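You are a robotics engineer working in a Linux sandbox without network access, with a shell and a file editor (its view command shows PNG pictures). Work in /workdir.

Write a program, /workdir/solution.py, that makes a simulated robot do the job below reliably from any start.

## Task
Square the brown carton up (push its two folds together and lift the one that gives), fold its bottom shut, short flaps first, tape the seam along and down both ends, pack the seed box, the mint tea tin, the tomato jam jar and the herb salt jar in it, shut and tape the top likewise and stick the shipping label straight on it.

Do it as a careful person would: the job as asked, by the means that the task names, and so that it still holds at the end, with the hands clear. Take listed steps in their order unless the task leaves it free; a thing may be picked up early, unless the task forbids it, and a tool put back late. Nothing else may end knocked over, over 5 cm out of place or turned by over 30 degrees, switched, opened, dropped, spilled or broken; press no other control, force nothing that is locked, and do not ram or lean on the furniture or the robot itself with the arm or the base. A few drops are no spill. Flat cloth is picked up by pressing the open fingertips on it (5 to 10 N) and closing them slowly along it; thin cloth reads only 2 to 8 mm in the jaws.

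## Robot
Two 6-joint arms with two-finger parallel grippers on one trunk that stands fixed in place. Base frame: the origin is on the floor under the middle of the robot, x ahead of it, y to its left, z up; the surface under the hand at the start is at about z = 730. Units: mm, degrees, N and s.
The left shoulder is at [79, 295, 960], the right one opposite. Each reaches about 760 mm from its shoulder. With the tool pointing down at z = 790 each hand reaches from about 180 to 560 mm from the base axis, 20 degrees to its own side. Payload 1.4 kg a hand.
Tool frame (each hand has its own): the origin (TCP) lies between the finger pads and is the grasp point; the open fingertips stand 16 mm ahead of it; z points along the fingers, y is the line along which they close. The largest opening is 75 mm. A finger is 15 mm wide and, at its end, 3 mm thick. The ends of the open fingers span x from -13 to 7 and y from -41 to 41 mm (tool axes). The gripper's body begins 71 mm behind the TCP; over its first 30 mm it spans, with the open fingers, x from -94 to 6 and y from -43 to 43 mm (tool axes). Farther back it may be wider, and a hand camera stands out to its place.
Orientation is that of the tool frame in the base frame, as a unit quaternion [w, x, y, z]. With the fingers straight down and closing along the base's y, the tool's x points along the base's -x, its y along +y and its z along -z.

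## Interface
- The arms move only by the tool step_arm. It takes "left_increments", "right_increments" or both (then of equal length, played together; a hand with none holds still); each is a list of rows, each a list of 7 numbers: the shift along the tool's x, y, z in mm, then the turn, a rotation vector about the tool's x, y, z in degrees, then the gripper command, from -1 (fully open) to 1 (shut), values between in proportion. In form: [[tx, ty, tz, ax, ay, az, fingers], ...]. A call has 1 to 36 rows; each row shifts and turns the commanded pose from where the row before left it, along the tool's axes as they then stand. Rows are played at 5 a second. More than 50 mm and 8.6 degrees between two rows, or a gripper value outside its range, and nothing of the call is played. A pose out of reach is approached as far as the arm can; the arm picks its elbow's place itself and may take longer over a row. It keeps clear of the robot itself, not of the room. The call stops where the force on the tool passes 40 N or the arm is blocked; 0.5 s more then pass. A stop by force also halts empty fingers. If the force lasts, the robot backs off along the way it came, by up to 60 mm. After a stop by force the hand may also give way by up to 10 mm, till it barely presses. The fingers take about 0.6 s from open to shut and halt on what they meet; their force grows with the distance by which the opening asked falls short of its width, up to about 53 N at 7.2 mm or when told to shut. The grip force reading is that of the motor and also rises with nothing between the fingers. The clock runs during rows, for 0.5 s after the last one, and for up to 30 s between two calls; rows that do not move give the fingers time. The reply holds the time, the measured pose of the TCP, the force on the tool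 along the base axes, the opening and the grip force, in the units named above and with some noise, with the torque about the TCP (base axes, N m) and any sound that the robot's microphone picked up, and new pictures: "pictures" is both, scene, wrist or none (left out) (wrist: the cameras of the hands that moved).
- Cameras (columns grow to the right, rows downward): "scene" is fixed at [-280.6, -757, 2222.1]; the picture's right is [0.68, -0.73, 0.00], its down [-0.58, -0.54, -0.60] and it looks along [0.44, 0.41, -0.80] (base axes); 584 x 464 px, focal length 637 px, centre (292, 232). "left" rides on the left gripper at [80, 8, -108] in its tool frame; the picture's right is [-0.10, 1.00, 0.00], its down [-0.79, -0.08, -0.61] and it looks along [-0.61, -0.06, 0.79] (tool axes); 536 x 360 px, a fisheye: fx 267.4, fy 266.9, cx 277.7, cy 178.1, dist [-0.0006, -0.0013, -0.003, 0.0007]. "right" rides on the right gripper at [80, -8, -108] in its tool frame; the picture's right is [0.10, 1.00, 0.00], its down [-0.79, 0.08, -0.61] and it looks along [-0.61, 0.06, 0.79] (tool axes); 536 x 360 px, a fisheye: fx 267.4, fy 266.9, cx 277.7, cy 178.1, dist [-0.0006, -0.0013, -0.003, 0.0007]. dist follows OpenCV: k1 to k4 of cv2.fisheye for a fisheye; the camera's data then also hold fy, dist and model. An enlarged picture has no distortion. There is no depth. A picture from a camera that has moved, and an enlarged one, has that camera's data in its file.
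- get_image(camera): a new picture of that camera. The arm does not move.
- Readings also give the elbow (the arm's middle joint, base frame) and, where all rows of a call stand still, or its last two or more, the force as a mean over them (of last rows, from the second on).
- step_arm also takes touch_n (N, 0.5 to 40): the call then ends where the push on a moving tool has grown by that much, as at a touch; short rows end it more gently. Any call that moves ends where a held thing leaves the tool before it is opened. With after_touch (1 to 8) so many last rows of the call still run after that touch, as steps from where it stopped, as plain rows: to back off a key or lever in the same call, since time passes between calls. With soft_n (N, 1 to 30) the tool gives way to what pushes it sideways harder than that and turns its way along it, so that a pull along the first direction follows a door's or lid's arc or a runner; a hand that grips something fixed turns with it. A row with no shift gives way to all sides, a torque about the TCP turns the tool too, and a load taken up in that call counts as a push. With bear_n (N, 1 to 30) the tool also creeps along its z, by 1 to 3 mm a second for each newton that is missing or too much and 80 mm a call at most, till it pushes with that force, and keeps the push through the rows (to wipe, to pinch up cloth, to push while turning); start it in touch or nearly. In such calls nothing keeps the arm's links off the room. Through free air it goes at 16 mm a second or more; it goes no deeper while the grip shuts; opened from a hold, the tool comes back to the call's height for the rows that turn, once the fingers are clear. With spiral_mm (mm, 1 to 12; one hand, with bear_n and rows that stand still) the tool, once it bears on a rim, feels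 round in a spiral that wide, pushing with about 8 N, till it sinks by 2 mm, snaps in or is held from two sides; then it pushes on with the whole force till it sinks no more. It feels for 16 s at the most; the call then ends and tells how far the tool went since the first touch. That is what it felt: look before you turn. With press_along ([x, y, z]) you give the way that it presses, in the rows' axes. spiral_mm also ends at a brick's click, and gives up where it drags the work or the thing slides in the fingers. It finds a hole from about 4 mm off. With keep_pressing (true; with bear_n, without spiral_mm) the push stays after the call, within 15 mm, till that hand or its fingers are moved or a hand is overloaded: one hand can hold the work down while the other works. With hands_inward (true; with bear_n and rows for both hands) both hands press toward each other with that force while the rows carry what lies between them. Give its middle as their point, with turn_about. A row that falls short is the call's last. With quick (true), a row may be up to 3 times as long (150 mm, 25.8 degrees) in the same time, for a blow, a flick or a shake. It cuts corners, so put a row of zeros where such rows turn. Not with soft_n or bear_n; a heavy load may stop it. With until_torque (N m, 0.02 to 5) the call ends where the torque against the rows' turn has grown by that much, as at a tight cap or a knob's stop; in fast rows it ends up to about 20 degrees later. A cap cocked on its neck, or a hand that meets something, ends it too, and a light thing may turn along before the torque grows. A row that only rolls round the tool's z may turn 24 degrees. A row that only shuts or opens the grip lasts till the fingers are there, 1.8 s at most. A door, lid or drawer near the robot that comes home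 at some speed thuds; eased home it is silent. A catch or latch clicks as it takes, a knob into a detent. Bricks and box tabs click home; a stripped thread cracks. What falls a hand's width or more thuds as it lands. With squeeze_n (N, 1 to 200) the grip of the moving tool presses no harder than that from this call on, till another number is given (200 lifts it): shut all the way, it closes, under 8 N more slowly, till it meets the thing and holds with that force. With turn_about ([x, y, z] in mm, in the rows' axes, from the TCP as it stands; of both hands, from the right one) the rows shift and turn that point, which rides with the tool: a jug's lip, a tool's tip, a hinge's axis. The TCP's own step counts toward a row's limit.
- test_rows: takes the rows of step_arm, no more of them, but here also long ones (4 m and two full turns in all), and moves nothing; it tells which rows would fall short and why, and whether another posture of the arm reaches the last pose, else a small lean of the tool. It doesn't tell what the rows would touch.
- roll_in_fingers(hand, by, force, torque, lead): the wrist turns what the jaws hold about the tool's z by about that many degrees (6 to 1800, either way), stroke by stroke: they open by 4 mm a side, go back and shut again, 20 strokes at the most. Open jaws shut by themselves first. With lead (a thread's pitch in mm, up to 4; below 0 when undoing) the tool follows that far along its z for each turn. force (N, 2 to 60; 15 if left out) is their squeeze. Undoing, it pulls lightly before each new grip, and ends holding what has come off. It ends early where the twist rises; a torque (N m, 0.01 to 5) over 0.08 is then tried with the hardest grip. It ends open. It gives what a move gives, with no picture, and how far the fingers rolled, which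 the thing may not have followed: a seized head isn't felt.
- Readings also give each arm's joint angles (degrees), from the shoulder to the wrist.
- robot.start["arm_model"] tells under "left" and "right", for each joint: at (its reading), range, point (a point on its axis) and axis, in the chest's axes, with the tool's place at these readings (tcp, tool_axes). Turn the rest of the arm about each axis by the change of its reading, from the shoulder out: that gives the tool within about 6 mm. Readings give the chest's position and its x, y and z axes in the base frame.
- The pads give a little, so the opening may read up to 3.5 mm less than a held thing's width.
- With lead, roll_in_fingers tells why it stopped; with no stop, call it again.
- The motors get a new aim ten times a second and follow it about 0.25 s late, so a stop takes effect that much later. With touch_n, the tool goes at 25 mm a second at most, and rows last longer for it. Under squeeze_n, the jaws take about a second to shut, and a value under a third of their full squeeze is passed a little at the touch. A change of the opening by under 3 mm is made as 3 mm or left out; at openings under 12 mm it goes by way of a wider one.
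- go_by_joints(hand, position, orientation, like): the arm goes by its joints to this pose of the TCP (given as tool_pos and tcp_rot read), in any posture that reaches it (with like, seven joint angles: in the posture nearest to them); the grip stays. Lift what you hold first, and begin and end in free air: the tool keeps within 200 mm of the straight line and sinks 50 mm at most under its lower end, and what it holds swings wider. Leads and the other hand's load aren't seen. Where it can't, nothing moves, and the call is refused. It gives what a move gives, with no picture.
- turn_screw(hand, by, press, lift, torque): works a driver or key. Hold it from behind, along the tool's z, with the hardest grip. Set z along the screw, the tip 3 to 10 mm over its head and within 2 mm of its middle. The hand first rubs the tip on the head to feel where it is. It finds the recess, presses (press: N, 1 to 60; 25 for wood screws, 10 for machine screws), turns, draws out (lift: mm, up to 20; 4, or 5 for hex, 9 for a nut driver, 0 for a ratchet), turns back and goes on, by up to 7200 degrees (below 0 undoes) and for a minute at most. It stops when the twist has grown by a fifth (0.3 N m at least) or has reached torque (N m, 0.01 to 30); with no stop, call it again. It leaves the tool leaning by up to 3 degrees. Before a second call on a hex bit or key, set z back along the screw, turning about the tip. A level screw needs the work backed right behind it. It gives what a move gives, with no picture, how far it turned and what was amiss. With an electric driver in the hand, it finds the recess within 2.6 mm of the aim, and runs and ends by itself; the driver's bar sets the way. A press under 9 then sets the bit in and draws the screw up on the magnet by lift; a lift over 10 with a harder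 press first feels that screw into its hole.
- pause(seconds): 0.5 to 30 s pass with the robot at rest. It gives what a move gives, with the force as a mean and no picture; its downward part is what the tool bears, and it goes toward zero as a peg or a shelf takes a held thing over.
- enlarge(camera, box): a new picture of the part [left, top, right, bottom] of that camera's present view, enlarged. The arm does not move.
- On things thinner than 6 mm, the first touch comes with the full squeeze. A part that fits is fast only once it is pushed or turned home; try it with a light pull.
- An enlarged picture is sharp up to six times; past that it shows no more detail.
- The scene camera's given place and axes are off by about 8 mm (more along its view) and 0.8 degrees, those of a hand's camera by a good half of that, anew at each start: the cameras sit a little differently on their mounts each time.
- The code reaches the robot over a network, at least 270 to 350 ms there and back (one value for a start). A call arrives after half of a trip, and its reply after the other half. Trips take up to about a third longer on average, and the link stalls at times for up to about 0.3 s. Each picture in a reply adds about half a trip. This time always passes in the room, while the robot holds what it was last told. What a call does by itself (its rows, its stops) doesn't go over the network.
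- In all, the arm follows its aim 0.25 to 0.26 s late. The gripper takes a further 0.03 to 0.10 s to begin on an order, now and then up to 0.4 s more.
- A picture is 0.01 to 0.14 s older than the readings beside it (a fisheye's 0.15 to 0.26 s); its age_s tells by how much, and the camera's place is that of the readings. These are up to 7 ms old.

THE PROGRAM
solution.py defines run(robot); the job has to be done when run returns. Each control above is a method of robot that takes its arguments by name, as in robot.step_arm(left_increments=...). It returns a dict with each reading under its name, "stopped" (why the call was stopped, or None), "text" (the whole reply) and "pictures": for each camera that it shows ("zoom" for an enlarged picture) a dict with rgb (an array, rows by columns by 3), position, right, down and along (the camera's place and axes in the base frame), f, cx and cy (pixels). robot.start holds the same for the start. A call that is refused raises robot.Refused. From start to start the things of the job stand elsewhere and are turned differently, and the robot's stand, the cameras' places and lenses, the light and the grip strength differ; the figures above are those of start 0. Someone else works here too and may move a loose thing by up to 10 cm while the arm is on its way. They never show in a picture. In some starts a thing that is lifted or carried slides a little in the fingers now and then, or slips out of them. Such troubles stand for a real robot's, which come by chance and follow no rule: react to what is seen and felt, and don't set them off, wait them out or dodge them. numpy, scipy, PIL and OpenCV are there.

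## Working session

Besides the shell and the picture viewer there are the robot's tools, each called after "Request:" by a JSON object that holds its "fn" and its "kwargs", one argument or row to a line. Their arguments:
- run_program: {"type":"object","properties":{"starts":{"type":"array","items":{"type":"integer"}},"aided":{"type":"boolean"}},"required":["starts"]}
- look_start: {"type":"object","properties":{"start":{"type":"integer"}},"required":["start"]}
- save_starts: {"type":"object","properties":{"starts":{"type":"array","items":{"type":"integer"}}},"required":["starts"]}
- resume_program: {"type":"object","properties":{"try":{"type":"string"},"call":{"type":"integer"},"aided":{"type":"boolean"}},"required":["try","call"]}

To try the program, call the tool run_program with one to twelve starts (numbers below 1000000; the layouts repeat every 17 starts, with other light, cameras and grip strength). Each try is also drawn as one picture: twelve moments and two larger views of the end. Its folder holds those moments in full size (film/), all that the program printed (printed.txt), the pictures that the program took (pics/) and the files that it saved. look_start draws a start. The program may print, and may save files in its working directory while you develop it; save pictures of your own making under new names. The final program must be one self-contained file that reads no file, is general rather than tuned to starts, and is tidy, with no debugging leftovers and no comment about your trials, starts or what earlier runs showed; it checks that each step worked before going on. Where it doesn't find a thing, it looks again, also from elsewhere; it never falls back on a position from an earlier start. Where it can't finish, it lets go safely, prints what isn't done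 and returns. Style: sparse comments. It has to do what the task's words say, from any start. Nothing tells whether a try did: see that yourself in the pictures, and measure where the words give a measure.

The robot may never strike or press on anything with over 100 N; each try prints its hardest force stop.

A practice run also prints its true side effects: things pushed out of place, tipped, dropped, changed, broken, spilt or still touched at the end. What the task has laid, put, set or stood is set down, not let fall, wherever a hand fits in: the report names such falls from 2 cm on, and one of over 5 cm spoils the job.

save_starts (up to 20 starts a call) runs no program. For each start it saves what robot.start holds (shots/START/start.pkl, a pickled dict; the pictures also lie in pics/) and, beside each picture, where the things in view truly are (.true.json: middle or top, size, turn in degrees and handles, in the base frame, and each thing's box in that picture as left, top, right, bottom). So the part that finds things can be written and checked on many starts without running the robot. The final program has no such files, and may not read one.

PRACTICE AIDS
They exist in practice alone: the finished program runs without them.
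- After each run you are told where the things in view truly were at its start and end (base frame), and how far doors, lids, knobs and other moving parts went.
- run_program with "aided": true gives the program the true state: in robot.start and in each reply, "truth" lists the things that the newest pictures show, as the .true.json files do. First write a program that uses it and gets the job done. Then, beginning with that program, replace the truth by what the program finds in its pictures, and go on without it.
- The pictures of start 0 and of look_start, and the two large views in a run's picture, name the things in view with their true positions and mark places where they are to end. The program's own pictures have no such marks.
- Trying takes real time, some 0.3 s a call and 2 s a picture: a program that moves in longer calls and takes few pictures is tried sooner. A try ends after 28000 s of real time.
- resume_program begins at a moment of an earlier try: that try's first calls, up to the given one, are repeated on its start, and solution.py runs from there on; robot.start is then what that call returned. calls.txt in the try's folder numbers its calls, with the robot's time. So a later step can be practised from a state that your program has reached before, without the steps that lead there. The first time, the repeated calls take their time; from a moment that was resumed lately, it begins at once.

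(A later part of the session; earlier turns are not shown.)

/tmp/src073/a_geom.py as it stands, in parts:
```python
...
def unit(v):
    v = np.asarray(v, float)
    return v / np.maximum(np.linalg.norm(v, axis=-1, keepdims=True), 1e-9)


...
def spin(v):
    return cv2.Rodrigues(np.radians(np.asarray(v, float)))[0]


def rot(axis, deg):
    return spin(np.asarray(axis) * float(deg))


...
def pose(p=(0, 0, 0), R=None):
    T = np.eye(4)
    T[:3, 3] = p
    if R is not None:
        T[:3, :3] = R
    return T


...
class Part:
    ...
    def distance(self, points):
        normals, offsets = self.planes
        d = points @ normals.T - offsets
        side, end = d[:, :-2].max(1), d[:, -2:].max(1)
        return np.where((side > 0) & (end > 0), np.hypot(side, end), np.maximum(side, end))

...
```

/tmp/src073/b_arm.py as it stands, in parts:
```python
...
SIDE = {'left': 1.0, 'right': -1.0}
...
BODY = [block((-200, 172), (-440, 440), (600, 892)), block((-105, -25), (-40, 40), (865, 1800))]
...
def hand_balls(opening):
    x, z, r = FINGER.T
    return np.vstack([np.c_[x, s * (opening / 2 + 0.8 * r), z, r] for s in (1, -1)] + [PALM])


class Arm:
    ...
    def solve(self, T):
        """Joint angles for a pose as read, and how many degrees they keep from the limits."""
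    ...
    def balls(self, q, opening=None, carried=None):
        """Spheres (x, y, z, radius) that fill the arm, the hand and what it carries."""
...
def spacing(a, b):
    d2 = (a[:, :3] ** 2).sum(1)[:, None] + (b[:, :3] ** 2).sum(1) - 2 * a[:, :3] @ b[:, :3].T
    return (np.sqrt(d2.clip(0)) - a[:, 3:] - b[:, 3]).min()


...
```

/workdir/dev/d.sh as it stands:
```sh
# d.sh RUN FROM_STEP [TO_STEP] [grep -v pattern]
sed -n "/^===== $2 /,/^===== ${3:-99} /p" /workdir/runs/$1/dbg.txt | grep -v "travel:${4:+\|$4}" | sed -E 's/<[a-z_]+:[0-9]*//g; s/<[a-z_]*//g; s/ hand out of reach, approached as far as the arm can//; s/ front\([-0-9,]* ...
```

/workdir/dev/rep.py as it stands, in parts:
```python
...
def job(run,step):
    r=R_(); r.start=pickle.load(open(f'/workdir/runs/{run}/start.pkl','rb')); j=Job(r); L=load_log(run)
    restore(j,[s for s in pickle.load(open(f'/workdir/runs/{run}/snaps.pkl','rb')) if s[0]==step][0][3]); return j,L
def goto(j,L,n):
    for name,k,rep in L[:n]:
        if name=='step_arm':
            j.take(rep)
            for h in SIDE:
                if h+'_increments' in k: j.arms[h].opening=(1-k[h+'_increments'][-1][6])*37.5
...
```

```bash
cd /workdir && sed -n 288,310p src/b_arm.py; sed -n 308,330p src/h_items.py; sed -n 1,40p src/h_items.py; sed -n 1,75p src/e_look.py; grep -n "def attempt" -A22 src/i_carton.py; grep -n "def fill" -A16 src/i_carton.py;  grep -n "def survey" -A32 src/e_look.py
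```

```text
        arm = self.arms[hand]
        arm.opening = arm.opening if opening is None else opening
        for insist in (False, False, True):
            path = self.route(hand, goal, speed)
            self.play({hand: path + path[-1:] * hold}, insist=insist)
            if max(np.divide(gap(arm.cmd, path[-1]), (60, 30) if insist else (12, 6))) < 1:
                break
        else:
            raise Trouble(f'the {hand} arm does not get there')
        if arm.adrift or hold > 1 and gap(arm.cmd, arm.read)[0] > 11 + 6 * len(arm.load):
            self.anchor(hand)


            if chosen.ease < -1 and self.make_way(name):
                chosen = plan(rounds)
            if chosen.level == FLOOR and distance(self.locate_standing(before), before) > 3:
                return plan(rounds)
            return chosen

        for name in SLOTS:
            self.bring(name, choose)


# ---------------------------------------------------------------- the items

UNDER = block((0, 1500), (-1000, 1000), (600, TABLE - 9))
FLOOR = TABLE + 2 * CARD
TILTS = (0, 10, -10, 22, -18, 35, -26, 45, 53)

# Where the items go in the carton, and by how much they may lean outwards as they are set down on an edge.
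SLOTS = {SEED: ((46,), (0,), (20, 24)), TIN: ((-6, 2, -14), (69,), (0, 8, 14)), JAM: ((-6, 2, -14), (-70,), (0, 8, 14)), SALT: ((-14,), (0, 6, -6), (0, 6))}
BESIDE = (-20, 195, 0)  # where both hands reach an item, in the carton's frame
Transfer = namedtuple('Transfer', 'ease hand tilt z pick put level pick_ease', defaults=[None] * 7)


def size_of(parts):
    return np.ptp(corners_of(parts), axis=0)


def bearing_of(hand, place):
    return np.degrees(np.arctan2(place[1] - 300 * SIDE[hand], place[0] - 60))


def grip_azimuths(parts, yaw):
    """The directions in which the hand may lean with its jaws across the thing's narrow side."""
    length, width, _ = size_of(parts)
    if len(parts[0].outline) > 4 and abs(parts[0].T[2, 2]) > 0.9:
        return list(range(0, 360, 15))
    return [yaw + turn for turn in (0, 180) * int(width < length + 3) + (90, 270) * int(length < width + 3)]


def grips(hand, spot, z, tilt, lifts, level=TABLE):
    """Poses over the spot (x, y, azimuth, lean); high up the tool leans outwards, as the wrist must."""
    bearing, lean = bearing_of(hand, spot), sum(spot[3:])
    side = np.sign(sin(bearing - spot[2]))
    T = frame(*spot[:3], level) @ pose(-25 * side * Y, rot(X, side * lean)) @ pose((0, 25 * side, z), pointing(0, tilt))
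    return [pose(T[:3, 3] + up * Z, rot(rot(Z, bearing) @ Y, min(lean - max(up - 90, 0) / 7, 0)) @ T[:3, :3]) for up in lifts]


def lifts_over(level):
    return (0, 20, 45, 75) + (110, 150, 190) * (level > TABLE)


# ---------------------------------------------------------------- looking

# A thing's shape as it rests, its place (x, y, yaw) and how sure that is.
Seen = namedtuple('Seen', 'parts place score')
NOTHING = Seen(None, None, 0)


def around(place, radius, step=12):
    offsets = np.arange(-radius, radius + 1, step)
    return grid(place[0] + offsets, place[1] + offsets)


def facing(views, parts):
    return [v for v in views if v.sees(corners_of(parts)).any()]


def in_sight(view, points, parts):
    sees = view.sees(points) > 0.9
    for part in parts:
        sees &= (part.distance(points) < 0) | ~part.blocks(view.T[:3, 3], points)
    return sees


def examine(parts, place, views, fewest=1):
    """Fit a loose thing near the place, if so many of the views face it."""
    views = facing(views, at(parts)(place))
    if len(views) < fewest:
        return NOTHING
    found = fit(at(parts), place, views, (20, 20, 25), (18, 8, 4), 6)
    colours = filled(parts, views, vec(*found.values[:2], TABLE)[None], found.values[2])[0]
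    return Seen(parts, found.values, np.sqrt(found.quality * colours) * min(found.points / 25, 1))


def find_label(views, spots):
    best = NOTHING
    top = [block((-20, 55), (-36, 36), (74, 75), 'white')] + [block(*sides, (74, 75), 'dark') for sides in (((-20, 80), (42, 54)), ((-20, 80), (-54, -42)), ((62, 80), (-50, 50)))]
    for place in likely_places(top, views, spots, range(-90, 91, 15), 5, 15):
        found = fit(at(LABEL), place, facing(views, at(LABEL)(place)) or views, (15, 15, 12), (18, 8, 3), 6, 'dark')
        best = max(best, Seen(LABEL + FEEDER, found.values, found.quality * min(found.points / 40, 1)), key=lambda s: s.score)
    return best


class Looking(Motion):
    def __init__(self, robot):
        super().__init__(robot)
        self.dice, self.known, self.blank = np.random.default_rng(0), {}, {}
        self.correction, self.edge = pose(), 130
        pictures = robot.start['pictures']
        for h, arm in self.arms.items():
            arm.mount = arm.camera = inv(arm.read) @ View(pictures[h]).T
            self.blank[h] = View(pictures[h], arm, arm.balls_now())
        self.scene = View(pictures['scene'])

    def view(self, camera, picture=None):
        picture = picture or self.robot.get_image(camera=camera)['pictures'][camera]
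        return View(picture, self.arms.get(camera), np.vstack([arm.balls_now() for arm in self.arms.values()]), self.correction if camera == 'scene' else pose())

    def overview(self, points):
        """The scene camera's view of the points, enlarged."""
        size = vec(*self.scene.rgb.shape[1::-1])
        pixels = self.scene.project(points).clip(0, size)
        half = size * np.clip((np.ptp(pixels, axis=0) / size).max() / 2 + 0.05, 0.12, 0.5)
        middle = ((pixels.min(0) + pixels.max(0)) / 2).clip(half, size - half)
        if half[0] > 0.42 * size[0]:
            return self.view('scene')
        return self.view('scene', self.robot.enlarge(camera='scene', box=np.r_[middle - half, middle + half].astype(int).tolist())['pictures']['zoom'])

    def glance(self, points, hands=SIDE):
        """Pictures of the points from where the cameras are now."""
        views = [self.overview(points)]
        for h in hands:
            blank = self.blank[h]
            blank.T = self.arms[h].now() @ self.arms[h].camera
            if blank.sees(points).mean() > 0.2:
                views.append(self.view(h))
12:    def attempt(self, action, *arguments):
13-        """After a mishap in the action, open the empty hands and draw them back and up."""
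14-        try:
15-            return action(*arguments)
16-        except Trouble as trouble:
17-            print(f'Mishap: {trouble}')
18-        if self.width('right') < 10:
19-            self.right.release()
20-        low = [h for h in SIDE if self.tip(h)[2] < TABLE + (self.top or ON_FLAPS) + 110]
21-        wide = {h: [arm.opening if arm.opening > 23 else min(self.width(h) + 22, 75)] for h, arm in self.arms.items() if not len(arm.carried)}
22-        self.move(hold=3, openings=wide, **{h: self.arms[h].now() for h in low})
23-        for h in low:
24-            with suppress(Trouble):
25-                self.move(mm=15, **{h: [self.arms[h].now() @ pose(-20 * Z), shifted(self.arms[h].now() @ pose(-45 * Z), 50 * Z)]})
26-
27-    def drag_flat(self, goal):
28-        """Drag the flat carton with both fingertips pressed on it."""
29-        C, D = frame(*self.box[:3]), frame(*goal)
30-        way = {h: self.option(SLIDING[h], [C, blend(C, D, 0.5), D]) for h in SIDE}
31-        ahead = {h: unit((tip_on_flat(D, h, way[h]).T - tip_on_flat(C, h, way[h]).T)[:2, 3]) for h in SIDE}
32-        aim = lambda h, t, force, drag, up: tip_on_flat(blend(C, D, t), h, way[h], force, drag * ahead[h], up)
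33-        self.approach({h: aim(h, 0, 0, 0, 70) for h in SIDE})
34-        self.both(aim, [(0, 0, 0, 15)])
270:    def fill(self):
271-        self.settle(OPENING_OUT, leeway=2)
272-        self.attempt(self.spread_flaps)
273-        self.locate_standing(self.box, (-4, 0, -4, 0))
274-        self.settle(PACKING)
275-        self.pack()
276-        for name in self.packed:
277-            del self.things[name]
278-        self.locate_standing(self.box, hands=['right'])
279-
280-
176:    def survey(self):
177-        """Find the flat carton, calibrate the arms and the scene camera on it and find what stands around it."""
178-        first = [self.view(c, p) for c, p in self.robot.start['pictures'].items()]
179-        spots = grid(range(200, 620, 15), range(-360, 100, 15))
180-        for _ in range(3):
181-            guess = likely_places(FLAT, first, spots, range(-48, 49, 8))[0]
182-            self.things = {'all': [block((130, 1200), (-900, 900), (TABLE, 825)), block((guess[0] + 230, 1200), (-900, 200), (TABLE, 1100))]}
183-            rim = apply(frame(*guess), [p for p in grid(np.linspace(-130, 130, 5), np.linspace(-275, 115, 7), [15]) if max(abs(p[0]) / 130, abs(p[1] + 80) / 195) == 1])
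184-            views = []
185-            for hand, ys, count in (('right', -np.arange(300, 560, 50), 1), ('left', np.arange(130, 500, 50), 2)):
186-                self.park(OTHER[hand], clear_of=rim)
187-                views += self.look(hand, rim, 6, (250, 400), 0.5)
188-                views += self.look(hand, grid(guess[0] + np.arange(-150, 220, 50), guess[1] + ys), count, (280, 420))
189-            self.park('left', clear_of=rim)
190-            first = [self.view('scene')]
191-            flat = calibrate([self.left, self.right], views, at(FLAT), likely_places(FLAT, views, spots, range(-48, 49, 8))[0])
192-            if flat.quality > 0.55:
193-                return self.take_stock(flat.values, views, first[0])
194-        raise Trouble('the flat carton is nowhere to be seen')
195-
196-    def take_stock(self, place, views, scene):
197-        self.things = {}
198-        C = self.note('carton', Seen(FLAT, place, 1))
199-        xs = np.arange(100, 450, 5)
200-        strip = grid(xs, range(-500, 300, 20))
201-        bare = np.where(np.min([p.distance(strip) for p in self.things['carton']], 0) > 25, share(views, 'plain', strip), np.nan)
202-        bare = np.ma.masked_invalid(bare.reshape(len(xs), -1)).mean(1).filled(0.45)
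203-        self.edge = max(xs[np.cumsum(0.45 - bare).argmax()] + 3, 130)
204-        self.things['beyond'] = beyond(self.edge)
205-        spots = grid(self.edge + np.arange(48, 340, 16), np.arange(-100, 400, 16))
206-        ring = 48 * np.array([(cos(a), sin(a), 0) for a in range(0, 360, 45)])
207-        self.ground = spots[(np.nan_to_num(share(views, 'plain', spots[:, None] + ring)).min(1) > 0.45) | (spots[:, 1] < 220)]
208-        for name in ('gun', 'label', *ITEMS):
```

```bash
cd /workdir && W=150 sh dev/d.sh 073_start87 6 7 'zzzz' | awk '/herb/ {exit} 1' | grep  'NOTE\|BOX\|TRANSF\|!!\|place_for'; python3 /tmp/a.py 073_start74 180 194 | cut -c1-330;  python3 /tmp/a.py 073_start74 207 212 | cut -c1-330; python3 /tmp/a.py 073_start74 239 244 | cut -c1-330; cat /tmp/a.py; cat dev/rep.py
```

```text
place_for (497,-134,18)
BOX (497,-135,17,90,-0,1,-1,1) true 
place_for (470,-165,8)
BOX (468,-164,9,90,7,1,-1,1) true 
place_for (468,-164,9)
NOTE seed box (637,42,186) 0.74 (0,0,10) None
NOTE seed box (667,50,208) 0.84 (0,10,0) None
NOTE seed box (593,80,208) 0.84 (0,10,0) None
NOTE seed box (598,82,209) 0.88 (0,10,0) None
NOTE seed box (600,81,210) 0.43 (0,10,0) None
TRANSFER True seed box left ease2.7 45 (598,82,389) (413,44,-36)
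BOX (468,-165,10,90,14,1,-1,2) true 
NOTE seed box (409,47,-214) 1.00 (0,10,0) None
TRANSFER True seed box right ease4.6 0 (413,44,-216) (514,-156,-81,20)
BOX (469,-165,10,90,18,1,-1,2) true 
NOTE mint tea tin (392,168,2) 0.92 (0,0,10) None
TRANSFER True mint tea tin right ease0.9 45 (394,166,88) (459,-96,100,0)
NOTE tomato jam jar (474,271,-92) 0.51 (0,0,10) None
TRANSFER True tomato jam jar left ease5.5 0 (477,268,0) (397,28,6)
BOX (469,-166,10,90,19,1,-1,3) true 
NOTE tomato jam jar (394,33,-105) 0.50 (0,0,10) None
TRANSFER True tomato jam jar right ease0.7 0 (397,28,0) (482,-234,92,0)
180 step r 6  [ 476. -528.  842.] [-24.  57.   0.  51.  72.  91. -64.] w55 []
181 step r 32  [ 493. -515.  841.] [-31.  50.   0.  65.  66.  91. 109.] w60 []
184 step r 9  [ 458. -359.  945.] [-10.  19.   0.  90.  64. 101. 110.] w60 []
186 step r 36  [ 487. -533.  999.] [ -28.   11.    0.  101.   28.   77. -106.] w60 []
188 step r 29  [ 490. -532.  989.] [ -29.   12.    0.  102.   28.   74. -117.] w60 ['(row 3: joint 6 at its end (1 is at the shoulder); short by 8.0 mm and 6.0 degrees)']
189 go_b r 0 stopped (right hand): the force on the tool passed [ 492. -498.  787.] [-31.  52.   0.  75.  47.  87.  72.] w60 []
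190 go_b r 0  [ 492. -498.  787.] [-31.  52.   0.  75.  47.  87.  71.] w60 []
191 step r 9  [ 496. -497.  791.] [-31.  52.   0.  74.  47.  86.  72.] w0 []
192 step r 4  [ 496. -498.  791.] [-31.  52.   0.  75.  46.  86.  72.] w22 []
193 step r 8  [ 489. -496.  886.] [-31.  44.   0.  66.  63.  86.  72.] w22 []
208 step r 31  [ 440. -424.  965.] [ -0.  -1.   0. 144. -22. 120. -90.] w60 []
210 step r 31  [ 449. -441.  937.] [ -12.    1.    0.  149.  -28.   97. -117.] w60 ['(row 5: joint 6 at its end (1 is at the shoulder); short by 4.0 mm and 3.0 degrees)']
211 go_b r 0  [ 537. -507.  787.] [-31.  57.   0.  67.  49.  81. 103.] w60 []
240 step r 26  [ 543. -572.  947.] [-33.  54.   0.  36.  73.  64. -96.] w60 []
242 step r 32  [ 544. -566.  932.] [ -33.   54.    0.   39.   75.   63. -117.] w60 ['(row 4: joint 6 at its end (1 is at the shoulder); short by 5.0 mm and 5.0 degrees)']
243 go_b r 0  [ 533. -486.  783.] [-28.  66.   0.  49.  67.  84.  98.] w59 []
exec(open('/workdir/dev/rep.py').read())
import sys
run,a,b=sys.argv[1],int(sys.argv[2]),int(sys.argv[3])
L=load_log(run)
np.set_printoptions(precision=0,suppress=True,linewidth=200)
for n in range(a,b):
    name,k,rep=L[n-1]
    hs=[h for h in SIDE if h+'_increments' in k or k.get('hand')==h]
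    if not hs: continue
    h=hs[-1]
    print(n,name[:4],h[0],len(k.get(h+'_increments',[])),str(rep['stopped'] or '')[:50],np.array(rep[h+'_tool_pos']),np.array(rep[h+'_joint angles']),'w%.0f'%rep[h+'_width'],[l[l.index('(row'):][:110] for l in rep['text'].splitlines() if 'out of reach' in l])
# offline access to a run: job(run, step) restores a snapshot; at(j, L, n) takes call n
__name__='x'
exec(open('/workdir/dev/off.py').read()); exec(open('/workdir/dev/wrap.py').read())
def job(run,step):
    r=R_(); r.start=pickle.load(open(f'/workdir/runs/{run}/start.pkl','rb')); j=Job(r); L=load_log(run)
    restore(j,[s for s in pickle.load(open(f'/workdir/runs/{run}/snaps.pkl','rb')) if s[0]==step][0][3]); return j,L
def goto(j,L,n):
    for name,k,rep in L[:n]:
        if name=='step_arm':
            j.take(rep)
            for h in SIDE:
                if h+'_increments' in k: j.arms[h].opening=(1-k[h+'_increments'][-1][6])*37.5
def views_at(j,L,*ns):
    V=[]
    for n in ns:
        goto(j,L,n); (c,p),=L[n-1][2]['pictures'].items(); V.append(j.view('scene' if c=='zoom' else c,p))
    return V
```

View /workdir/runs/073_start78/film.png

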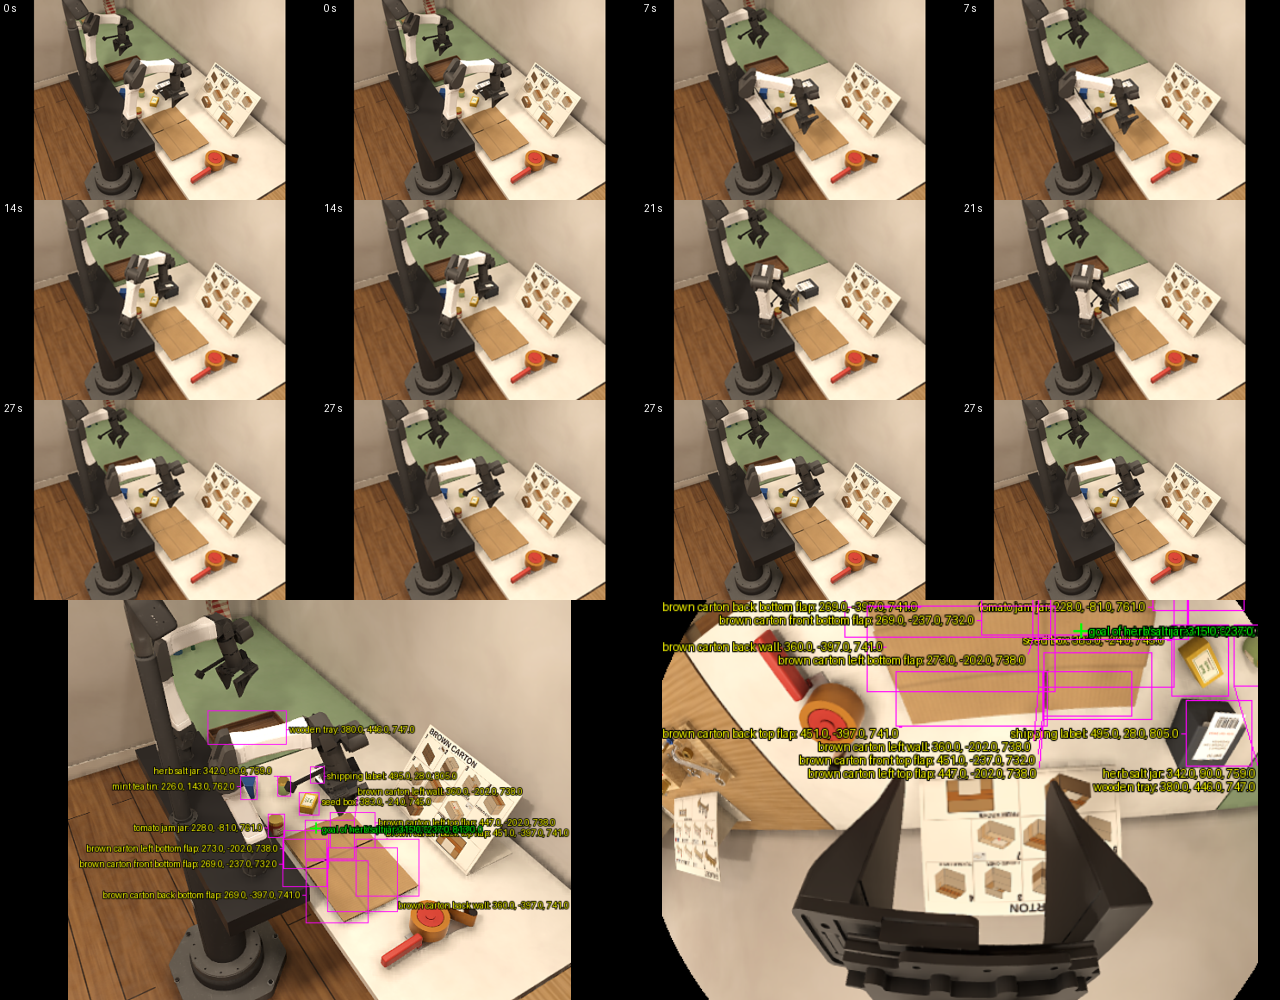

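View /workdir/runs/073_start87/film.png

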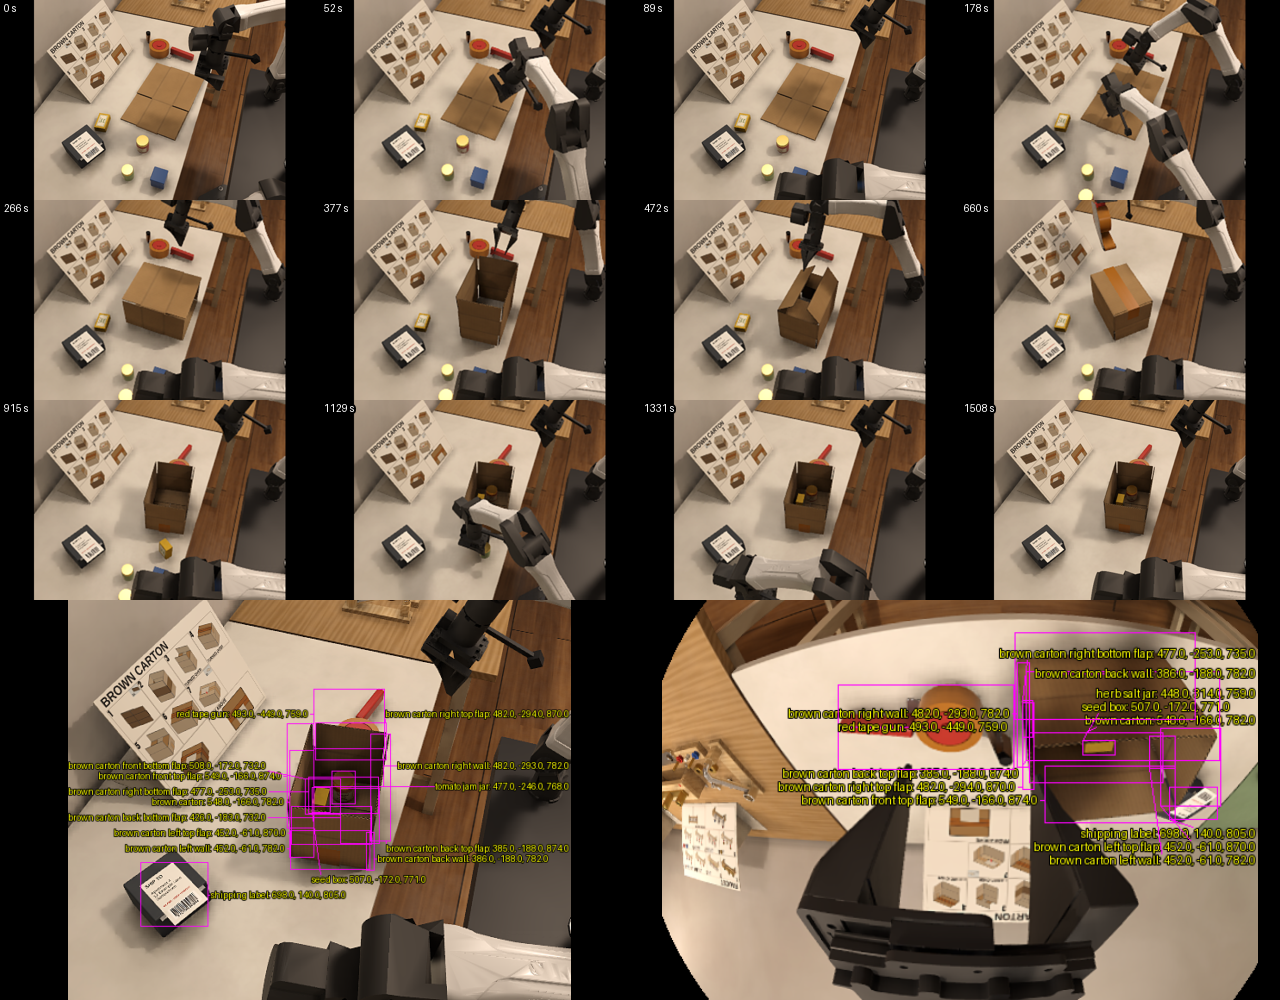

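```bash
cd /workdir && sed -n 76,174p src/e_look.py; grep -n "def locate" -A26 src/g_plan.py | head -110
```

```text
        return views

    def park(self, *hands, clear_of=None):
        """Take the hands back, if possible out of the scene camera's sight of the given points."""
        for h in hands:
            arm = self.arms[h]
            here = arm.solve(arm.cmd)[0]

            def cost(q):
                if clear_of is None:
                    return abs(q[0] + 12) if abs(here - q).max() > 3 else -1
                balls, rays = arm.balls(q), unit(clear_of - self.scene.T[:3, 3])
                miss = np.linalg.norm(np.cross(balls[:, None, :3] - self.scene.T[:3, 3], rays), axis=2) - balls[:, 3:]
                return (miss.min(0) < 15).mean() + abs(q[0] + 12) / 700

            q = min((vec(turn, -12, 100, 75, 90, 0) for turn in (-12, -35, -60, -85, -110)), key=cost)
            if abs(here - q).max() > 3:
                self.travel(h, arm.true(q), hold=2 * (clear_of is not None))

    def viewpoints(self, hand, points, distance):
        """Free postures from which the hand's camera sees some of the points, and which it sees."""
        arm, blank, middle = self.arms[hand], self.blank[hand], points.mean(0)
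        parts, other = self.obstacles(), self.arms[OTHER[hand]].balls_now()
        bearing = np.degrees(np.arctan2(*(middle - arm.base[:3, 3])[1::-1]))
        found = []
        for _ in range(1500):
            turn, tilt, roll, u, v, away = self.dice.uniform((-75, -15, -115, -0.5, -0.5, distance[0]), (75, 65, 115, 0.5, 0.1, distance[1]))
            T = pose(R=pointing(bearing + turn, tilt, roll))
            ray = (T @ arm.mount)[:3, :3] @ unit((u, v, 1))
            T = shifted(T, middle - ray * away - (T @ arm.mount)[:3, 3])
            q, margin = arm.joints_for(T)
            if ray[2] < -0.5 and margin > 6 and self.room(hand, q, parts, other) > 35:
                blank.T = T @ arm.mount
                found.append((q, in_sight(blank, points, parts)))
                if len(found) == 120:
                    break
        return found

    def look(self, hand, points, count=1, distance=(240, 380), variety=0.15):
        """Pictures of the points from several sides."""
        arm, options = self.arms[hand], self.viewpoints(hand, points, distance)
        here, chosen, wanted = arm.solve(arm.cmd)[0], [], np.ones(len(points))

        def worth(option):
            q, sees = option
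            new = min([np.linalg.norm(q - c) for c in chosen], default=0)
            return (sees * wanted).sum() / wanted.sum() + variety * new / 100 - 0.1 * np.linalg.norm(q - here) / 100 * (not chosen)

        for _ in range(min(count, len(options))):
            q, sees = max(options, key=worth)
            options = [o for o in options if o[0] is not q]
            chosen.append(q)
            wanted *= np.where(sees, 0.6, 1)
        views = []
        while chosen:
            here = chosen.pop(int(np.argmin([abs(q - here).max() for q in chosen])))
            self.travel(hand, arm.true(here), hold=2)
            views.append(self.view(hand))
        return views

    def note(self, name, seen):
        self.known[name], self.things[name] = seen, at(seen.parts)(seen.place)
        return frame(*seen.place)

    def vacant(self, spots, name, room=10):
        """Those of the spots that lie on the table and are not taken by another thing."""
        free = spots[:, 0] > self.edge
        for part in self.obstacles(name, 'beyond'):
            free &= part.distance(spots + 8 * Z) > room
        return spots[free]

    def search(self, name, views, spots, fallen=False):
        spots = self.vacant(spots, name)
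        if name == 'label':
            return find_label(views, spots)
        upright = GUN if name == 'gun' else ITEMS[name]
        shapes = [(upright, {'gun': range(0, 360, 15), SEED: range(0, 180, 20), TIN: range(0, 90, 22)}.get(name, [0]))]
        shapes += [(resting(upright, R), range(0, 360, 18)) for R in FALLEN[name] if fallen]
        found = [examine(parts, place, views, 1 + fallen) for parts, yaws in shapes for place in likely_places(parts, views, spots, yaws, 4)]
        return max(found, key=lambda seen: seen.score, default=NOTHING)

    def whole_table(self):
        return grid(np.arange(self.edge + 15, self.edge + 480, 14), np.arange(-760, 480, 14))

    def seek(self, name, views=(), fallen=False):
        """Find a thing anywhere on the table, with more pictures if need be."""
        views, strips = list(views), [('left', 330), ('left', 60), ('right', -200), ('right', -520)]
        expected = self.known[name].place[1] if name in self.known else -520 if name == 'gun' else 200
        strips = sorted(strips, key=lambda s: abs(s[1] - expected))
        best = self.search(name, views, self.whole_table(), fallen) if views else NOTHING
        for hand, y in strips:
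            if best.score > 0.42:
                break
            self.park(OTHER[hand])
            views += self.look(hand, grid(self.edge + np.arange(40, 440, 60), y + np.arange(-150, 151, 60)), 2, (280, 420))
            best = self.search(name, views, self.whole_table(), fallen)
        if best.score < 0.3:
            raise Trouble(f'the {name} is nowhere to be seen')
        return self.note(name, best)
82:    def locate(self, *states, hands=()):
83-        """Find the carton again; the states (stance, values) are those in which it may be, the likeliest first."""
84-        self.things['carton'] = carton_at(*states[0])
85-        points, empty = corners_of(self.things['carton']), [h for h in ('right', 'left') if not len(self.arms[h].carried)]
86-        self.park(*empty[::-1], clear_of=points)
87-        views, spare, starts = self.glance(points), empty * 2, states
88-        for hand in hands:
89-            views += self.look(hand, points, 1, (300, 420))
90-        while True:
91-            fits = [(stance, fit(partial(carton_at, stance), v, views, (20, 20, 8, 1 + v[3] / 18, 6, 3, 6, 3)[:len(v)])) for stance, v in starts]
92-            stance, found = max(fits, key=lambda f: f[1].quality * f[1].points)
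93-            if found.quality > 0.68 and (found.doubt[:3] < (2, 2, 1.5)).all() or not spare:
94-                break
95-            views += self.look(spare.pop(0), points, 1, (320, 450))
96-            starts = [(stance, found.values)] + [(s, np.r_[place, v[3:]]) for s, v in states for place in likely_places(
97-                placed(carton_at(s, np.r_[0, 0, 0, v[3:]]), pose(-TABLE * Z)), views, around(v, 120, 15), v[2] + np.arange(-32, 33, 8), 2)]
98-        if found.quality < 0.45:
99-            raise Trouble('the carton is not as it should be')
100-        self.top, self.box, self.things['carton'], self.views = stance, found.values, carton_at(stance, found.values), views
101-        return self.box
102-
103:    def locate_standing(self, place, *stages, hands=()):
104-        guesses = [np.r_[place[:3], 90, flaps] for flaps in stages] or [np.r_[place[:3], self.box[3:]]]
105-        return self.locate(*((self.top, g) for g in guesses), hands=hands)
106-
107:    def locate_moved(self, goal):
108-        return self.locate(*((self.top, np.r_[self.box[:3] + t * (goal - self.box[:3]), self.box[3:]]) for t in (1, 0.5, 0)))
109-
110:    def locate_lying(self, place, *squares, hands=()):
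111-        return self.locate(*((LYING, np.r_[place[:3], s]) for s in squares), hands=hands)
112-
113-    def crease_frame(self):
114-        return frame(*self.box[:3], TABLE + self.top)
115-
116-
```

```bash
cd /workdir && cat > /tmp/q.py <<'E'
exec(open('/workdir/dev/rep.py').read())
np.set_printoptions(precision=0,suppress=True,linewidth=200)
j,L=job('073_start78',0)
print(L[9][2]['text'])
goto(j,L,8); a=j.right
T=a.read
for r in L[9][1]['right_increments']:
    T=T@pose(r[:3],spin(r[3:6]) if 0 else rot(unit(np.array(r[3:6])+1e-9),np.linalg.norm(r[3:6])))
    q,m=a.solve(T); B=a.balls(q)
    d=[(p.distance(B[:,:3])-B[:,3]) for p in BODY]
    k=d[0].argmin()
    n=len(hand_balls(75))
    links,hand=B[:-n],B[-n:]
    up=links[:8]
    print(T[:3,3],q,'m%.0f'%m,'body %.0f'%d[0].min(),k,len(B),B[k],'post %.0f'%d[1].min(),'self %.0f'%spacing(up,hand), 'base %.0f'%spacing(np.array([(60,-300,930,45),(80,-300,960,45)],float),hand))
E
python3 /tmp/q.py; ls runs/073_start78/film runs/073_start78/pics
```

```text
clock: 21.4
left_tool_pos: [288.6, 350.4, 1043.5]
left_tcp_rot: [0.145, -0.1, 0.984, 0.017]
left_force: [-0.8, -0.5, -0.4]
left_ft_torque: [-0.01, 0.02, -0.02]
left_width: 75.1
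left_grasp_force: 0.1
left_joint angles: [-12.2, -12.2, 0.0, 100.3, 75.2, 90.2, -0.6]
left_elbow: [25.0, 292.0, 1218.1]
right_tool_pos: [234.6, -284.4, 932.0]
right_tcp_rot: [0.079, -0.277, 0.866, -0.409]
right_force: [2.7, 5.6, 3.9]
right_ft_torque: [-0.41, 0.78, -1.03]
right_width: 75.1
right_grasp_force: 0.1
right_joint angles: [44.8, -1.8, 0.0, 133.0, 66.6, 136.7, 17.1]
right_elbow: [68.0, -291.9, 1223.9]
right joints allow a turn about the tool's z of: [100.0, -110.0]
chest position: [-0.1, -0.0, 959.9]
chest axes: [[1.0, 0.0, 0.0], [0.0, 1.0, 0.0], [0.0, 0.0, 1.0]]
stops so far: 1, the hardest at 50 N
stopped in row 6 (right hand): the force on the tool passed its limit at 50 N (the readings are from after the stop); the commanded pose is now the measured one
[ 245. -273.  924.] [ 46.  17. 124.  77. 142.  40.] m11 body 39 41 91 [ 222. -207.  907.   13.] post 109 self 28 base 44
[ 244. -278.  928.] [ 46.  12. 127.  74. 142.  32.] m14 body 37 41 91 [ 217. -214.  915.   13.] post 117 self 18 base 35
[ 244. -285.  934.] [ 45.   6. 130.  70. 141.  23.] m18 body 37 41 91 [ 211. -222.  924.   13.] post 121 self 9 base 27
[ 244. -293.  938.] [ 44.  -2. 134.  65. 141.  12.] m23 body 38 38 91 [ 212. -250.  920.   11.] post 134 self 3 base 22
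[ 246. -300.  943.] [ 44. -10. 138.  60. 140.  -0.] m28 body 40 38 91 [ 209. -261.  927.   11.] post 140 self 6 base 23
[ 249. -307.  947.] [ 43. -19. 143.  54. 140. -13.] m32 body 42 38 91 [ 207. -273.  932.   11.] post 145 self 16 base 29
[ 253. -312.  951.] [ 42. -27. 147.  49. 139. -25.] m28 body 45 38 91 [ 207. -284.  936.   11.] post 147 self 31 base 38
[ 257. -316.  955.] [ 42. -34. 151.  44. 139. -36.] m24 body 48 38 91 [ 208. -293.  939.   11.] post 139 self 45 base 47
[ 260. -318.  959.] [ 41. -40. 154.  41. 139. -45.] m21 body 51 42 91 [ 205. -267.  947.   13.] post 137 self 57 base 52
[ 263. -320.  962.] [ 41. -45. 156.  38. 138. -52.] m19 body 52 42 91 [ 205. -273.  948.   13.] post 145 self 66 base 52
[ 266. -320.  965.] [ 40. -49. 159.  35. 138. -58.] m16 body 53 42 91 [ 205. -277.  949.   13.] post 151 self 74 base 52
[ 266. -320.  965.] [ 40. -49. 159.  35. 138. -58.] m16 body 53 42 91 [ 205. -277.  949.   13.] post 151 self 74 base 52
[ 266. -320.  965.] [ 40. -49. 159.  35. 138. -58.] m16 body 53 42 91 [ 205. -277.  949.   13.] post 151 self 74 base 52
runs/073_start78/film:
00_0s.png
01_0s.png
02_7s.png
03_7s.png
04_14s.png
05_14s.png
06_21s.png
07_21s.png
08_27s.png
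09_27s.png
10_27s.png
11_27s.png

runs/073_start78/pics:
000_left.json
000_left.png
000_right.json
000_right.png
000_scene.json
000_scene.png
004_right.json
004_right.png
006_right.json
006_right.png
009_right.json
009_right.png
011_right.json
011_right.png
```

```bash
cd /workdir && W=150 sh dev/d.sh 073_start79 10 11 'zzzz' | head -50; W=150 sh dev/d.sh 073_start79 6 7 'zzzz' | grep -B8 -A22 '!!'; W=150 sh dev/d.sh 073_start98 6 7 'zzzz' | grep -B8 -A22 '!!'
```

```text
===== 10 stick the label on call 462
place_for (488,-151,37)
option left (-1, 63)
  468 t1500 take_label:2206 L(570,178,810) f(-2,1,1) w30 
  469 t1502 take_label:2207 L(603,178,809) f(-2,1,1) w30 
ANCHOR left True
ANCHOR right True
!! stopped in row 3 (left hand): the force on the tool passed its limit at 40 N (the readings are from after the stop); the commanded pose is now the 
  472 t1506 take_label:2208 L(605,177,816) f(-0,0,0) w0 
  473 t1508 attempt:1682 L(604,176,816) f(1,-1,-1) w22 
  474 t1510 attempt:1685 L(564,176,886) f(2,-1,-1) w22 
  477 t1514 take_label:2206 L(574,176,810) f(-2,1,2) w30 
  478 t1516 take_label:2207 L(604,176,812) f(-2,1,2) w30 
  479 t1518 take_label:2208 L(606,174,816) f(-3,-1,3) w0 
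  480 t1521 take_label:2209 L(604,176,840) f(3,-1,-3) w0 
  481 t1524 take_label:2210 L(610,175,926) f(-0,-1,-2) w0 
option right 120
  483 t1529 lay_label:2216 L(446,-159,934) f(-2,2,1) w0 
  484 t1536 lay_label:2217 L(437,-149,847) f(-2,3,5) w0 
  486 t1542 lay_label:2219 R(483,-201,836) f(2,1,8) w0 
  487 t1544 lay_label:2220 L(435,-146,844) f(2,-2,-1) w10 
  488 t1546 lay_label:2221 L(420,-126,844) f(2,-1,-2) w10 
  489 t1548 lay_label:2222 L(407,-110,873) f(1,-2,-1) w10 
  490 t1551 lay_label:2223 R(487,-200,911) f(1,0,-1) w0 
  492 t1559 lay_label:2225 L(433,-142,870) f(-3,2,1) w50 
  493 t1564 lay_label:2227 L(433,-141,855) f(0,-0,-2) w50 
  494 t1569 lay_label:2227 L(449,-164,855) f(0,-1,-3) w50 
  495 t1574 lay_label:2227 L(467,-189,854) f(0,0,-3) w50 
  496 t1579 lay_label:2227 L(489,-216,855) f(0,-0,-1) w50 
  497 t1581 rise:403 L(491,-220,918) f(-0,2,-0) w50 
      pic 504 end left
      pic 507 end right
  307 t1017 let_loose:1491 R(493,-249,776) f(-2,-1,1) w61 
  308 t1021 let_loose:1494 R(496,-251,969) f(0,0,-2) w61 
TRANSFER True tomato jam jar right ease1.5 -26 (386,156,300) (496,-246,107,8)
NOTE herb salt jar (563,228,-48) 0.85 (0,0,10) None
  312 t1039 transfer:1454 L(569,226,760) f(-0,-0,1) w66 
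  313 t1042 transfer:1455 L(569,226,759) f(-4,0,1) w45 
ANCHOR left True
ANCHOR right True
!! stopped in row 6 (left hand): the held thing left the tool; the commanded pose is now the measured one
  316 t1047 transfer:1464 L(568,225,837) f(-0,-0,1) w0 
  317 t1049 let_loose:1491 L(568,226,837) f(-0,0,-0) w55 
  318 t1050 rise:403 L(569,224,838) f(-4,0,-1) w55 
NOTE herb salt jar (572,232,19) 0.98 (0,0,10) None
NOTE herb salt jar (570,234,-4) 0.72 (0,0,10) None
  325 t1074 transfer:1454 L(574,231,759) f(-0,-0,1) w66 
  326 t1076 transfer:1455 L(574,231,758) f(-3,-0,2) w45 
  327 t1079 transfer:1464 L(575,230,834) f(-1,0,-3) w45 
  329 t1085 set_down:1485 L(435,25,778) f(1,0,-0) w45 
  330 t1087 set_down:1486 L(434,27,761) f(-2,1,7) w45 
  331 t1090 let_loose:1491 L(434,25,762) f(-0,0,0) w55 
  332 t1092 let_loose:1494 L(440,22,836) f(-1,-1,-1) w55 
TRANSFER True herb salt jar left ease5.4 22 (572,232,330) (434,28,-36)
    fit (481,-177,10,91,0,3,-2,-0) q0.88 n188 [0.8 1.3 0.3 1.  1.9 2.1 0.9 1.3] 2
BOX (481,-177,10,91,0,3,-2,-0) true 
NOTE herb salt jar (434,27,-391) 0.61 (0,0,10) None
  338 t1112 transfer:1454 R(433,28,765) f(-0,0,1) w66 
  339 t1115 transfer:1455 R(433,30,764) f(-1,-1,2) w45 
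  340 t1118 transfer:1464 R(433,27,835) f(0,-1,-3) w45 
  342 t1128 set_down:1485 R(469,-179,789) f(0,-0,-1) w45 
  343 t1130 set_down:1486 R(467,-180,769) f(-2,-0,2) w45 
  344 t1132 let_loose:1491 R(468,-180,767) f(-1,-0,1) w55 
  329 t1028 let_loose:1491 R(337,-76,782) f(-1,-0,2) w63 
  330 t1032 let_loose:1494 R(339,-77,974) f(1,1,-1) w63 
TRANSFER True mint tea tin right ease4.2 -26 (309,92,-220) (345,-82,-83,8)
NOTE tomato jam jar (280,363,19) 0.43 (0,0,10) None
  334 t1049 transfer:1454 L(278,362,759) f(-0,0,1) w72 
  335 t1052 transfer:1455 L(279,362,759) f(0,1,2) w51 
ANCHOR left True
ANCHOR right True
!! stopped in row 6 (left hand): the held thing left the tool; the commanded pose is now the measured one
  338 t1057 transfer:1464 L(282,362,824) f(0,1,-0) w0 
  339 t1059 let_loose:1491 L(282,362,824) f(0,0,0) w61 
  340 t1060 rise:403 L(284,362,835) f(0,1,-2) w61 
NOTE tomato jam jar (291,372,-7) 0.67 (0,0,10) None
NOTE tomato jam jar (291,371,17) 0.50 (0,0,10) None
  347 t1085 transfer:1454 L(290,370,761) f(-0,-0,1) w72 
  348 t1087 transfer:1455 L(289,371,761) f(-1,-0,1) w51 
  349 t1089 transfer:1464 L(293,369,836) f(0,-0,-3) w51 
  351 t1096 set_down:1485 L(309,59,781) f(0,1,-0) w51 
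  352 t1098 set_down:1486 L(309,59,761) f(-0,1,1) w51 
  353 t1100 let_loose:1491 L(309,59,761) f(-0,-0,1) w61 
  354 t1102 let_loose:1494 L(311,57,837) f(-0,0,-2) w61 
TRANSFER True tomato jam jar left ease5.5 0 (291,372,15) (309,60,1)
    fit (351,-151,7,91,-1,1,-4,-0) q0.86 n169 [0.8 0.9 0.5 0.7 2.4 1.3 1.5 1.7] 3
BOX (351,-151,7,91,-1,1,-4,-0) true 
NOTE tomato jam jar (313,59,-18) 0.50 (0,0,10) None
  361 t1121 transfer:1454 R(317,55,769) f(-0,-0,1) w72 
  362 t1124 transfer:1455 R(317,55,769) f(-1,-3,1) w51 
  363 t1126 transfer:1464 R(318,57,842) f(-1,1,-3) w51 
  365 t1136 set_down:1485 R(356,-225,796) f(0,0,-1) w51 
  366 t1138 set_down:1486 R(356,-226,778) f(-0,1,4) w51 
  367 t1141 let_loose:1491 R(356,-226,779) f(-0,-0,0) w61 
```

```bash
cd /workdir && cp -r src /tmp/src073b && cat > /tmp/q.py <<'E'
exec(open('/workdir/dev/rep.py').read())
import glob
np.set_printoptions(precision=0,suppress=True,linewidth=200)
n=len(hand_balls(75))
for run in ['073_start%d'%s for s in (51,54,32,98,76)]:
    j,L=job(run,0); out=[]
    for i,(name,k,rep) in enumerate(L):
        if name!='step_arm': continue
        for h in SIDE:
            if h+'_increments' in k:
                q=np.delete(rep[h+'_joint angles'],2); B=j.arms[h].balls(q,rep[h+'_width'])
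                out.append((round(spacing(B[:6],B[-n:])),i+1,h[0]))
    print(run,len(B)-n,sorted(out)[:8])
E
python3 /tmp/q.py; sed -n 1,11p src/i_carton.py; sed -n 34,148p src/i_carton.py; sed -n 258,270p src/i_carton.py
```

```text
073_start51 32 [(53, 152, 'r'), (71, 326, 'r'), (71, 352, 'r'), (72, 97, 'r'), (72, 290, 'r'), (72, 511, 'r'), (73, 1, 'l'), (73, 58, 'l')]
073_start54 32 [(49, 6, 'r'), (70, 1, 'l'), (71, 8, 'r'), (71, 132, 'r'), (71, 480, 'r'), (72, 106, 'r'), (72, 144, 'r'), (72, 276, 'l')]
073_start32 32 [(65, 6, 'r'), (71, 40, 'l'), (72, 98, 'l'), (72, 99, 'r'), (72, 194, 'l'), (72, 213, 'l'), (72, 240, 'l'), (72, 263, 'l')]
073_start98 32 [(30, 86, 'r'), (45, 4, 'r'), (48, 446, 'r'), (54, 399, 'r'), (56, 341, 'l'), (70, 143, 'r'), (71, 1, 'l'), (73, 33, 'l')]
073_start76 32 [(45, 84, 'r'), (71, 1, 'l'), (72, 80, 'l'), (72, 205, 'l'), (72, 213, 'l'), (72, 241, 'l'), (72, 289, 'r'), (72, 342, 'l')]
# ---------------------------------------------------------------- the carton

class Building(Handling):
    def both(self, aim, steps, **options):
        self.move(**{h: [aim(h, *step) for step in steps] for h in SIDE}, **options)

    def approach(self, aims, opening=0):
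        self.park('left')
        for h in ('right', 'left'):
            self.travel(h, aims[h], opening)

        self.both(aim, [(0, 0, 0, 15)])
        self.both(aim, [(0, 0, 0, 0), (0, 9, 0, 0)], mm=6, hold=2)
        self.both(aim, [(t, 9, 4, 0) for t in (0, 0.25, 0.5, 0.75, 1)], mm=7, hold=2)
        self.both(aim, [(1, 0, 0, 0), (1, 0, 0, 60)], mm=10)

    def slide_flat(self):
        for _ in range(4):
            goal = self.place_for(SQUARING, LYING, self.box, self.obstacles('carton'))
            if distance(goal, self.box) < 8:
                return
            self.attempt(self.drag_flat, goal)
            self.locate_moved(goal)

    def open_up(self, push):
        """Push the folds together, lift the left one till the carton gives, and bend it over till it stays square."""
        C = frame(*self.box[:3])
        left, right = (lambda *a, h=h: tip_at_fold(C, h, *a) for h in SIDE)
        folds = lambda h, *k: tips_at_folds(C, *k)[h == 'right']
        self.approach({'left': left(124, 75, 8), 'right': right(-283, 75, 8)})
        self.move(left=left(124, 8, 8), right=right(-283, 8, 8), hold=2)
        self.move(left=[left(124, 0, 8), left(124, 0, 8, (0, -6))], right=[right(-283, 0, 8), right(-283, 0, 8, (0, -12))], mm=5, hold=2)
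        self.move(left=left(104, 0, 8, (-4, -4)), mm=5, hold=2)
        self.move(left=left(106, 0, 12, (-12, 0)), right=right(-283, 0, 8, (7, -12)), mm=5, hold=2)
        self.move(left=[left(106, 20, 18, (-10, 0.5)), left(104, 45, 33, (-10, 0))], mm=5, deg=3, hold=1)
        span = lambda: np.linalg.norm(self.tip('left') - self.tip('right'))
        flat = span()
        for force in range(32, 57, 4):
            self.move(left=left(104, 45, 33, (-force, -0.11 * force)), right=right(-283, 0, 8, (0.7 * force, -12)), mm=6, hold=3)
            if self.force('left') @ C[:3, 1] > push or span() < flat - 24:
                break
        self.both(folds, OPENING[:-1], mm=6, deg=3, hold=2)
        if span() < 368:
            self.both(folds, OPENING[-1:] + OVERFOLD, mm=8, deg=3)
            self.rest(12)
            self.both(folds, UNFOLD, mm=8, deg=3)
            self.move(left=left(150, 120, 36), right=right(-230, 200, 10))
        else:
            self.both(folds, OPENING[2::-1], mm=8, deg=3)
            self.move(left=[left(106, 4, 15), left(126, 4, 15), left(126, 75, 15)], right=[right(-283, 2, 8), right(-290, 4, 8), right(-290, 75, 8)], mm=10)

    def square_up(self):
        for push in (29, 32, 32, 34, 34):
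            self.slide_flat()
            self.attempt(self.open_up, push)
            if self.locate_lying(planar(frame(*self.box[:3]) @ SQUARED), 90, 2, hands=['right'])[3] > 70:
                return
        raise Trouble('the carton does not stay square')

    def raise_tube(self, place):
        """Lift the tube by its upper bottom flap and stand it on its top flaps."""
        start, end = frame(*self.box[:3]), frame(*place)
        whole = lambda _, slant: TAKING_UP.aims(start, slant) + [raising_grip(start, end, *k, slant) for k in RAISING[4:] + LOWERING]
        slant = self.option(TAKING_UP._replace(aims=whole), None)
        grip = lambda *k, back=0: raising_grip(start, end, *k, slant, back)
        self.park('right')
        self.travel('left', raising_entry(start, slant, 75), 75)
        self.jaws('left', 75, hold=0, squeeze_n=200)
        self.move(left=raising_entry(start, slant), mm=15, hold=2)
        self.move(left=grip(*RAISING[0]), mm=7, hold=3, openings={'left': (60, 45, 30, 15, 0)})
        self.check_pinch('left')
        self.move(left=[grip(*k) for k in RAISING[1:-1]], mm=18, hold=1)
        self.move(left=grip(*RAISING[-1]), mm=8, hold=2)
        self.jaws('left', 24)
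        self.move(left=[grip(*k) for k in LOWERING], mm=10, hold=1)
        self.jaws('left', 45)
        self.move(left=grip(90, 1, 80, 20, back=65), mm=15)

    def stand_up(self):
        for _ in range(4):
            if self.box[3] < 65:
                self.square_up()
            place = self.place_for(STANDING_UP, ON_FLAPS, self.box, self.obstacles('carton'), np.inf)
            self.attempt(self.raise_tube, place)
            self.locate((ON_FLAPS, np.r_[place, 88, OPEN]), (LYING, self.box), (LYING, np.r_[self.box[:3], 2]), hands=['left'])
            if self.top == ON_FLAPS:
                return
        raise Trouble('the carton does not stand')

    def check_pinch(self, *hands):
        if min(map(self.width, hands)) < 1.2:
            raise Trouble('the fingers missed the flap')

    def true_up(self, most):
        """Pull the standing tube square by its long flaps."""
        C, square = self.crease_frame(), self.box[3]
        tilt = {h: self.option(TRUING[h], C) for h in SIDE}
        pinch = lambda h, angle, up=0: truing_pinch(C, h, angle, tilt[h], up, -2)
        self.approach({h: pinch(h, square, 45) for h in SIDE}, 44)
        self.both(pinch, [(square,)], mm=15, hold=1)
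        self.play({h: [arm.cmd] * 5 for h, arm in self.arms.items()}, {h: (20, 0) for h in SIDE}, squeeze_n=200)
        self.check_pinch(*SIDE)
        self.both(pinch, [(a,) for a in np.linspace(square, most if square < 90 else 88, 4)], mm=5, hold=5)
        self.both(pinch, [(92,)], mm=5, hold=1)
        self.both(pinch, [(92,)] * 3 + [(92, 45)], mm=15, openings={h: [40] for h in SIDE})

    def spread_flaps(self):
        """Bend the long flaps a little outwards, so that they leave room for the hand and for the short flaps."""
        C = self.crease_frame()
        tilt = {h: self.option(SPREADING[h], C) for h in SIDE}
        aim = lambda h, *k: spread(C, h, tilt[h], *k)
        self.approach({h: aim(h, 52, 50) for h in SIDE})
        self.both(aim, [(52,)], mm=15)
        self.both(aim, [(76,), (91, 0, 3)], mm=6, hold=4)
        self.both(aim, [(62,), (62, 50)], mm=12)

    def fold_short(self):
        C, most = self.crease_frame(), 115 if self.top == ON_FLAPS else 105
        turn = {h: self.option(SHORT_FLAPS[h], C) for h in SIDE}
        push = lambda h, angle, force: short_push(C, h, angle, turn[h], force)
        self.approach({h: shifted(push(h, -20, 0).T, 35 * Z) for h in SIDE}, 40)
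        self.both(push, [(-18, 0)], mm=15, hold=1)
        self.both(push, [(0, 0), (15, 2), (30, 3), (45, 3), (60, 3), (75, 3), (90, 3), (most, 3)], mm=10, hold=2)
        self.both(push, [(80, 0), (50, 0), (25, 0)], mm=12)
        self.rise(*SIDE, by=40)

        for _ in range(4):
            if self.top == ON_FLAPS:
                self.settle(TURNING_OVER)
            self.attempt(self.swing_round)
            place = np.r_[self.box[:3], 90]
            self.locate((ON_BOTTOM, np.r_[place, OPEN]), (ON_WALL, place), hands=['right'])
            if self.top == ON_BOTTOM:
                if not self.tape_on_top():
                    return
                self.locate((ON_FLAPS, np.r_[self.box[:4], SHUT]))
        raise Trouble('the carton does not turn over')

    def fill(self):
```

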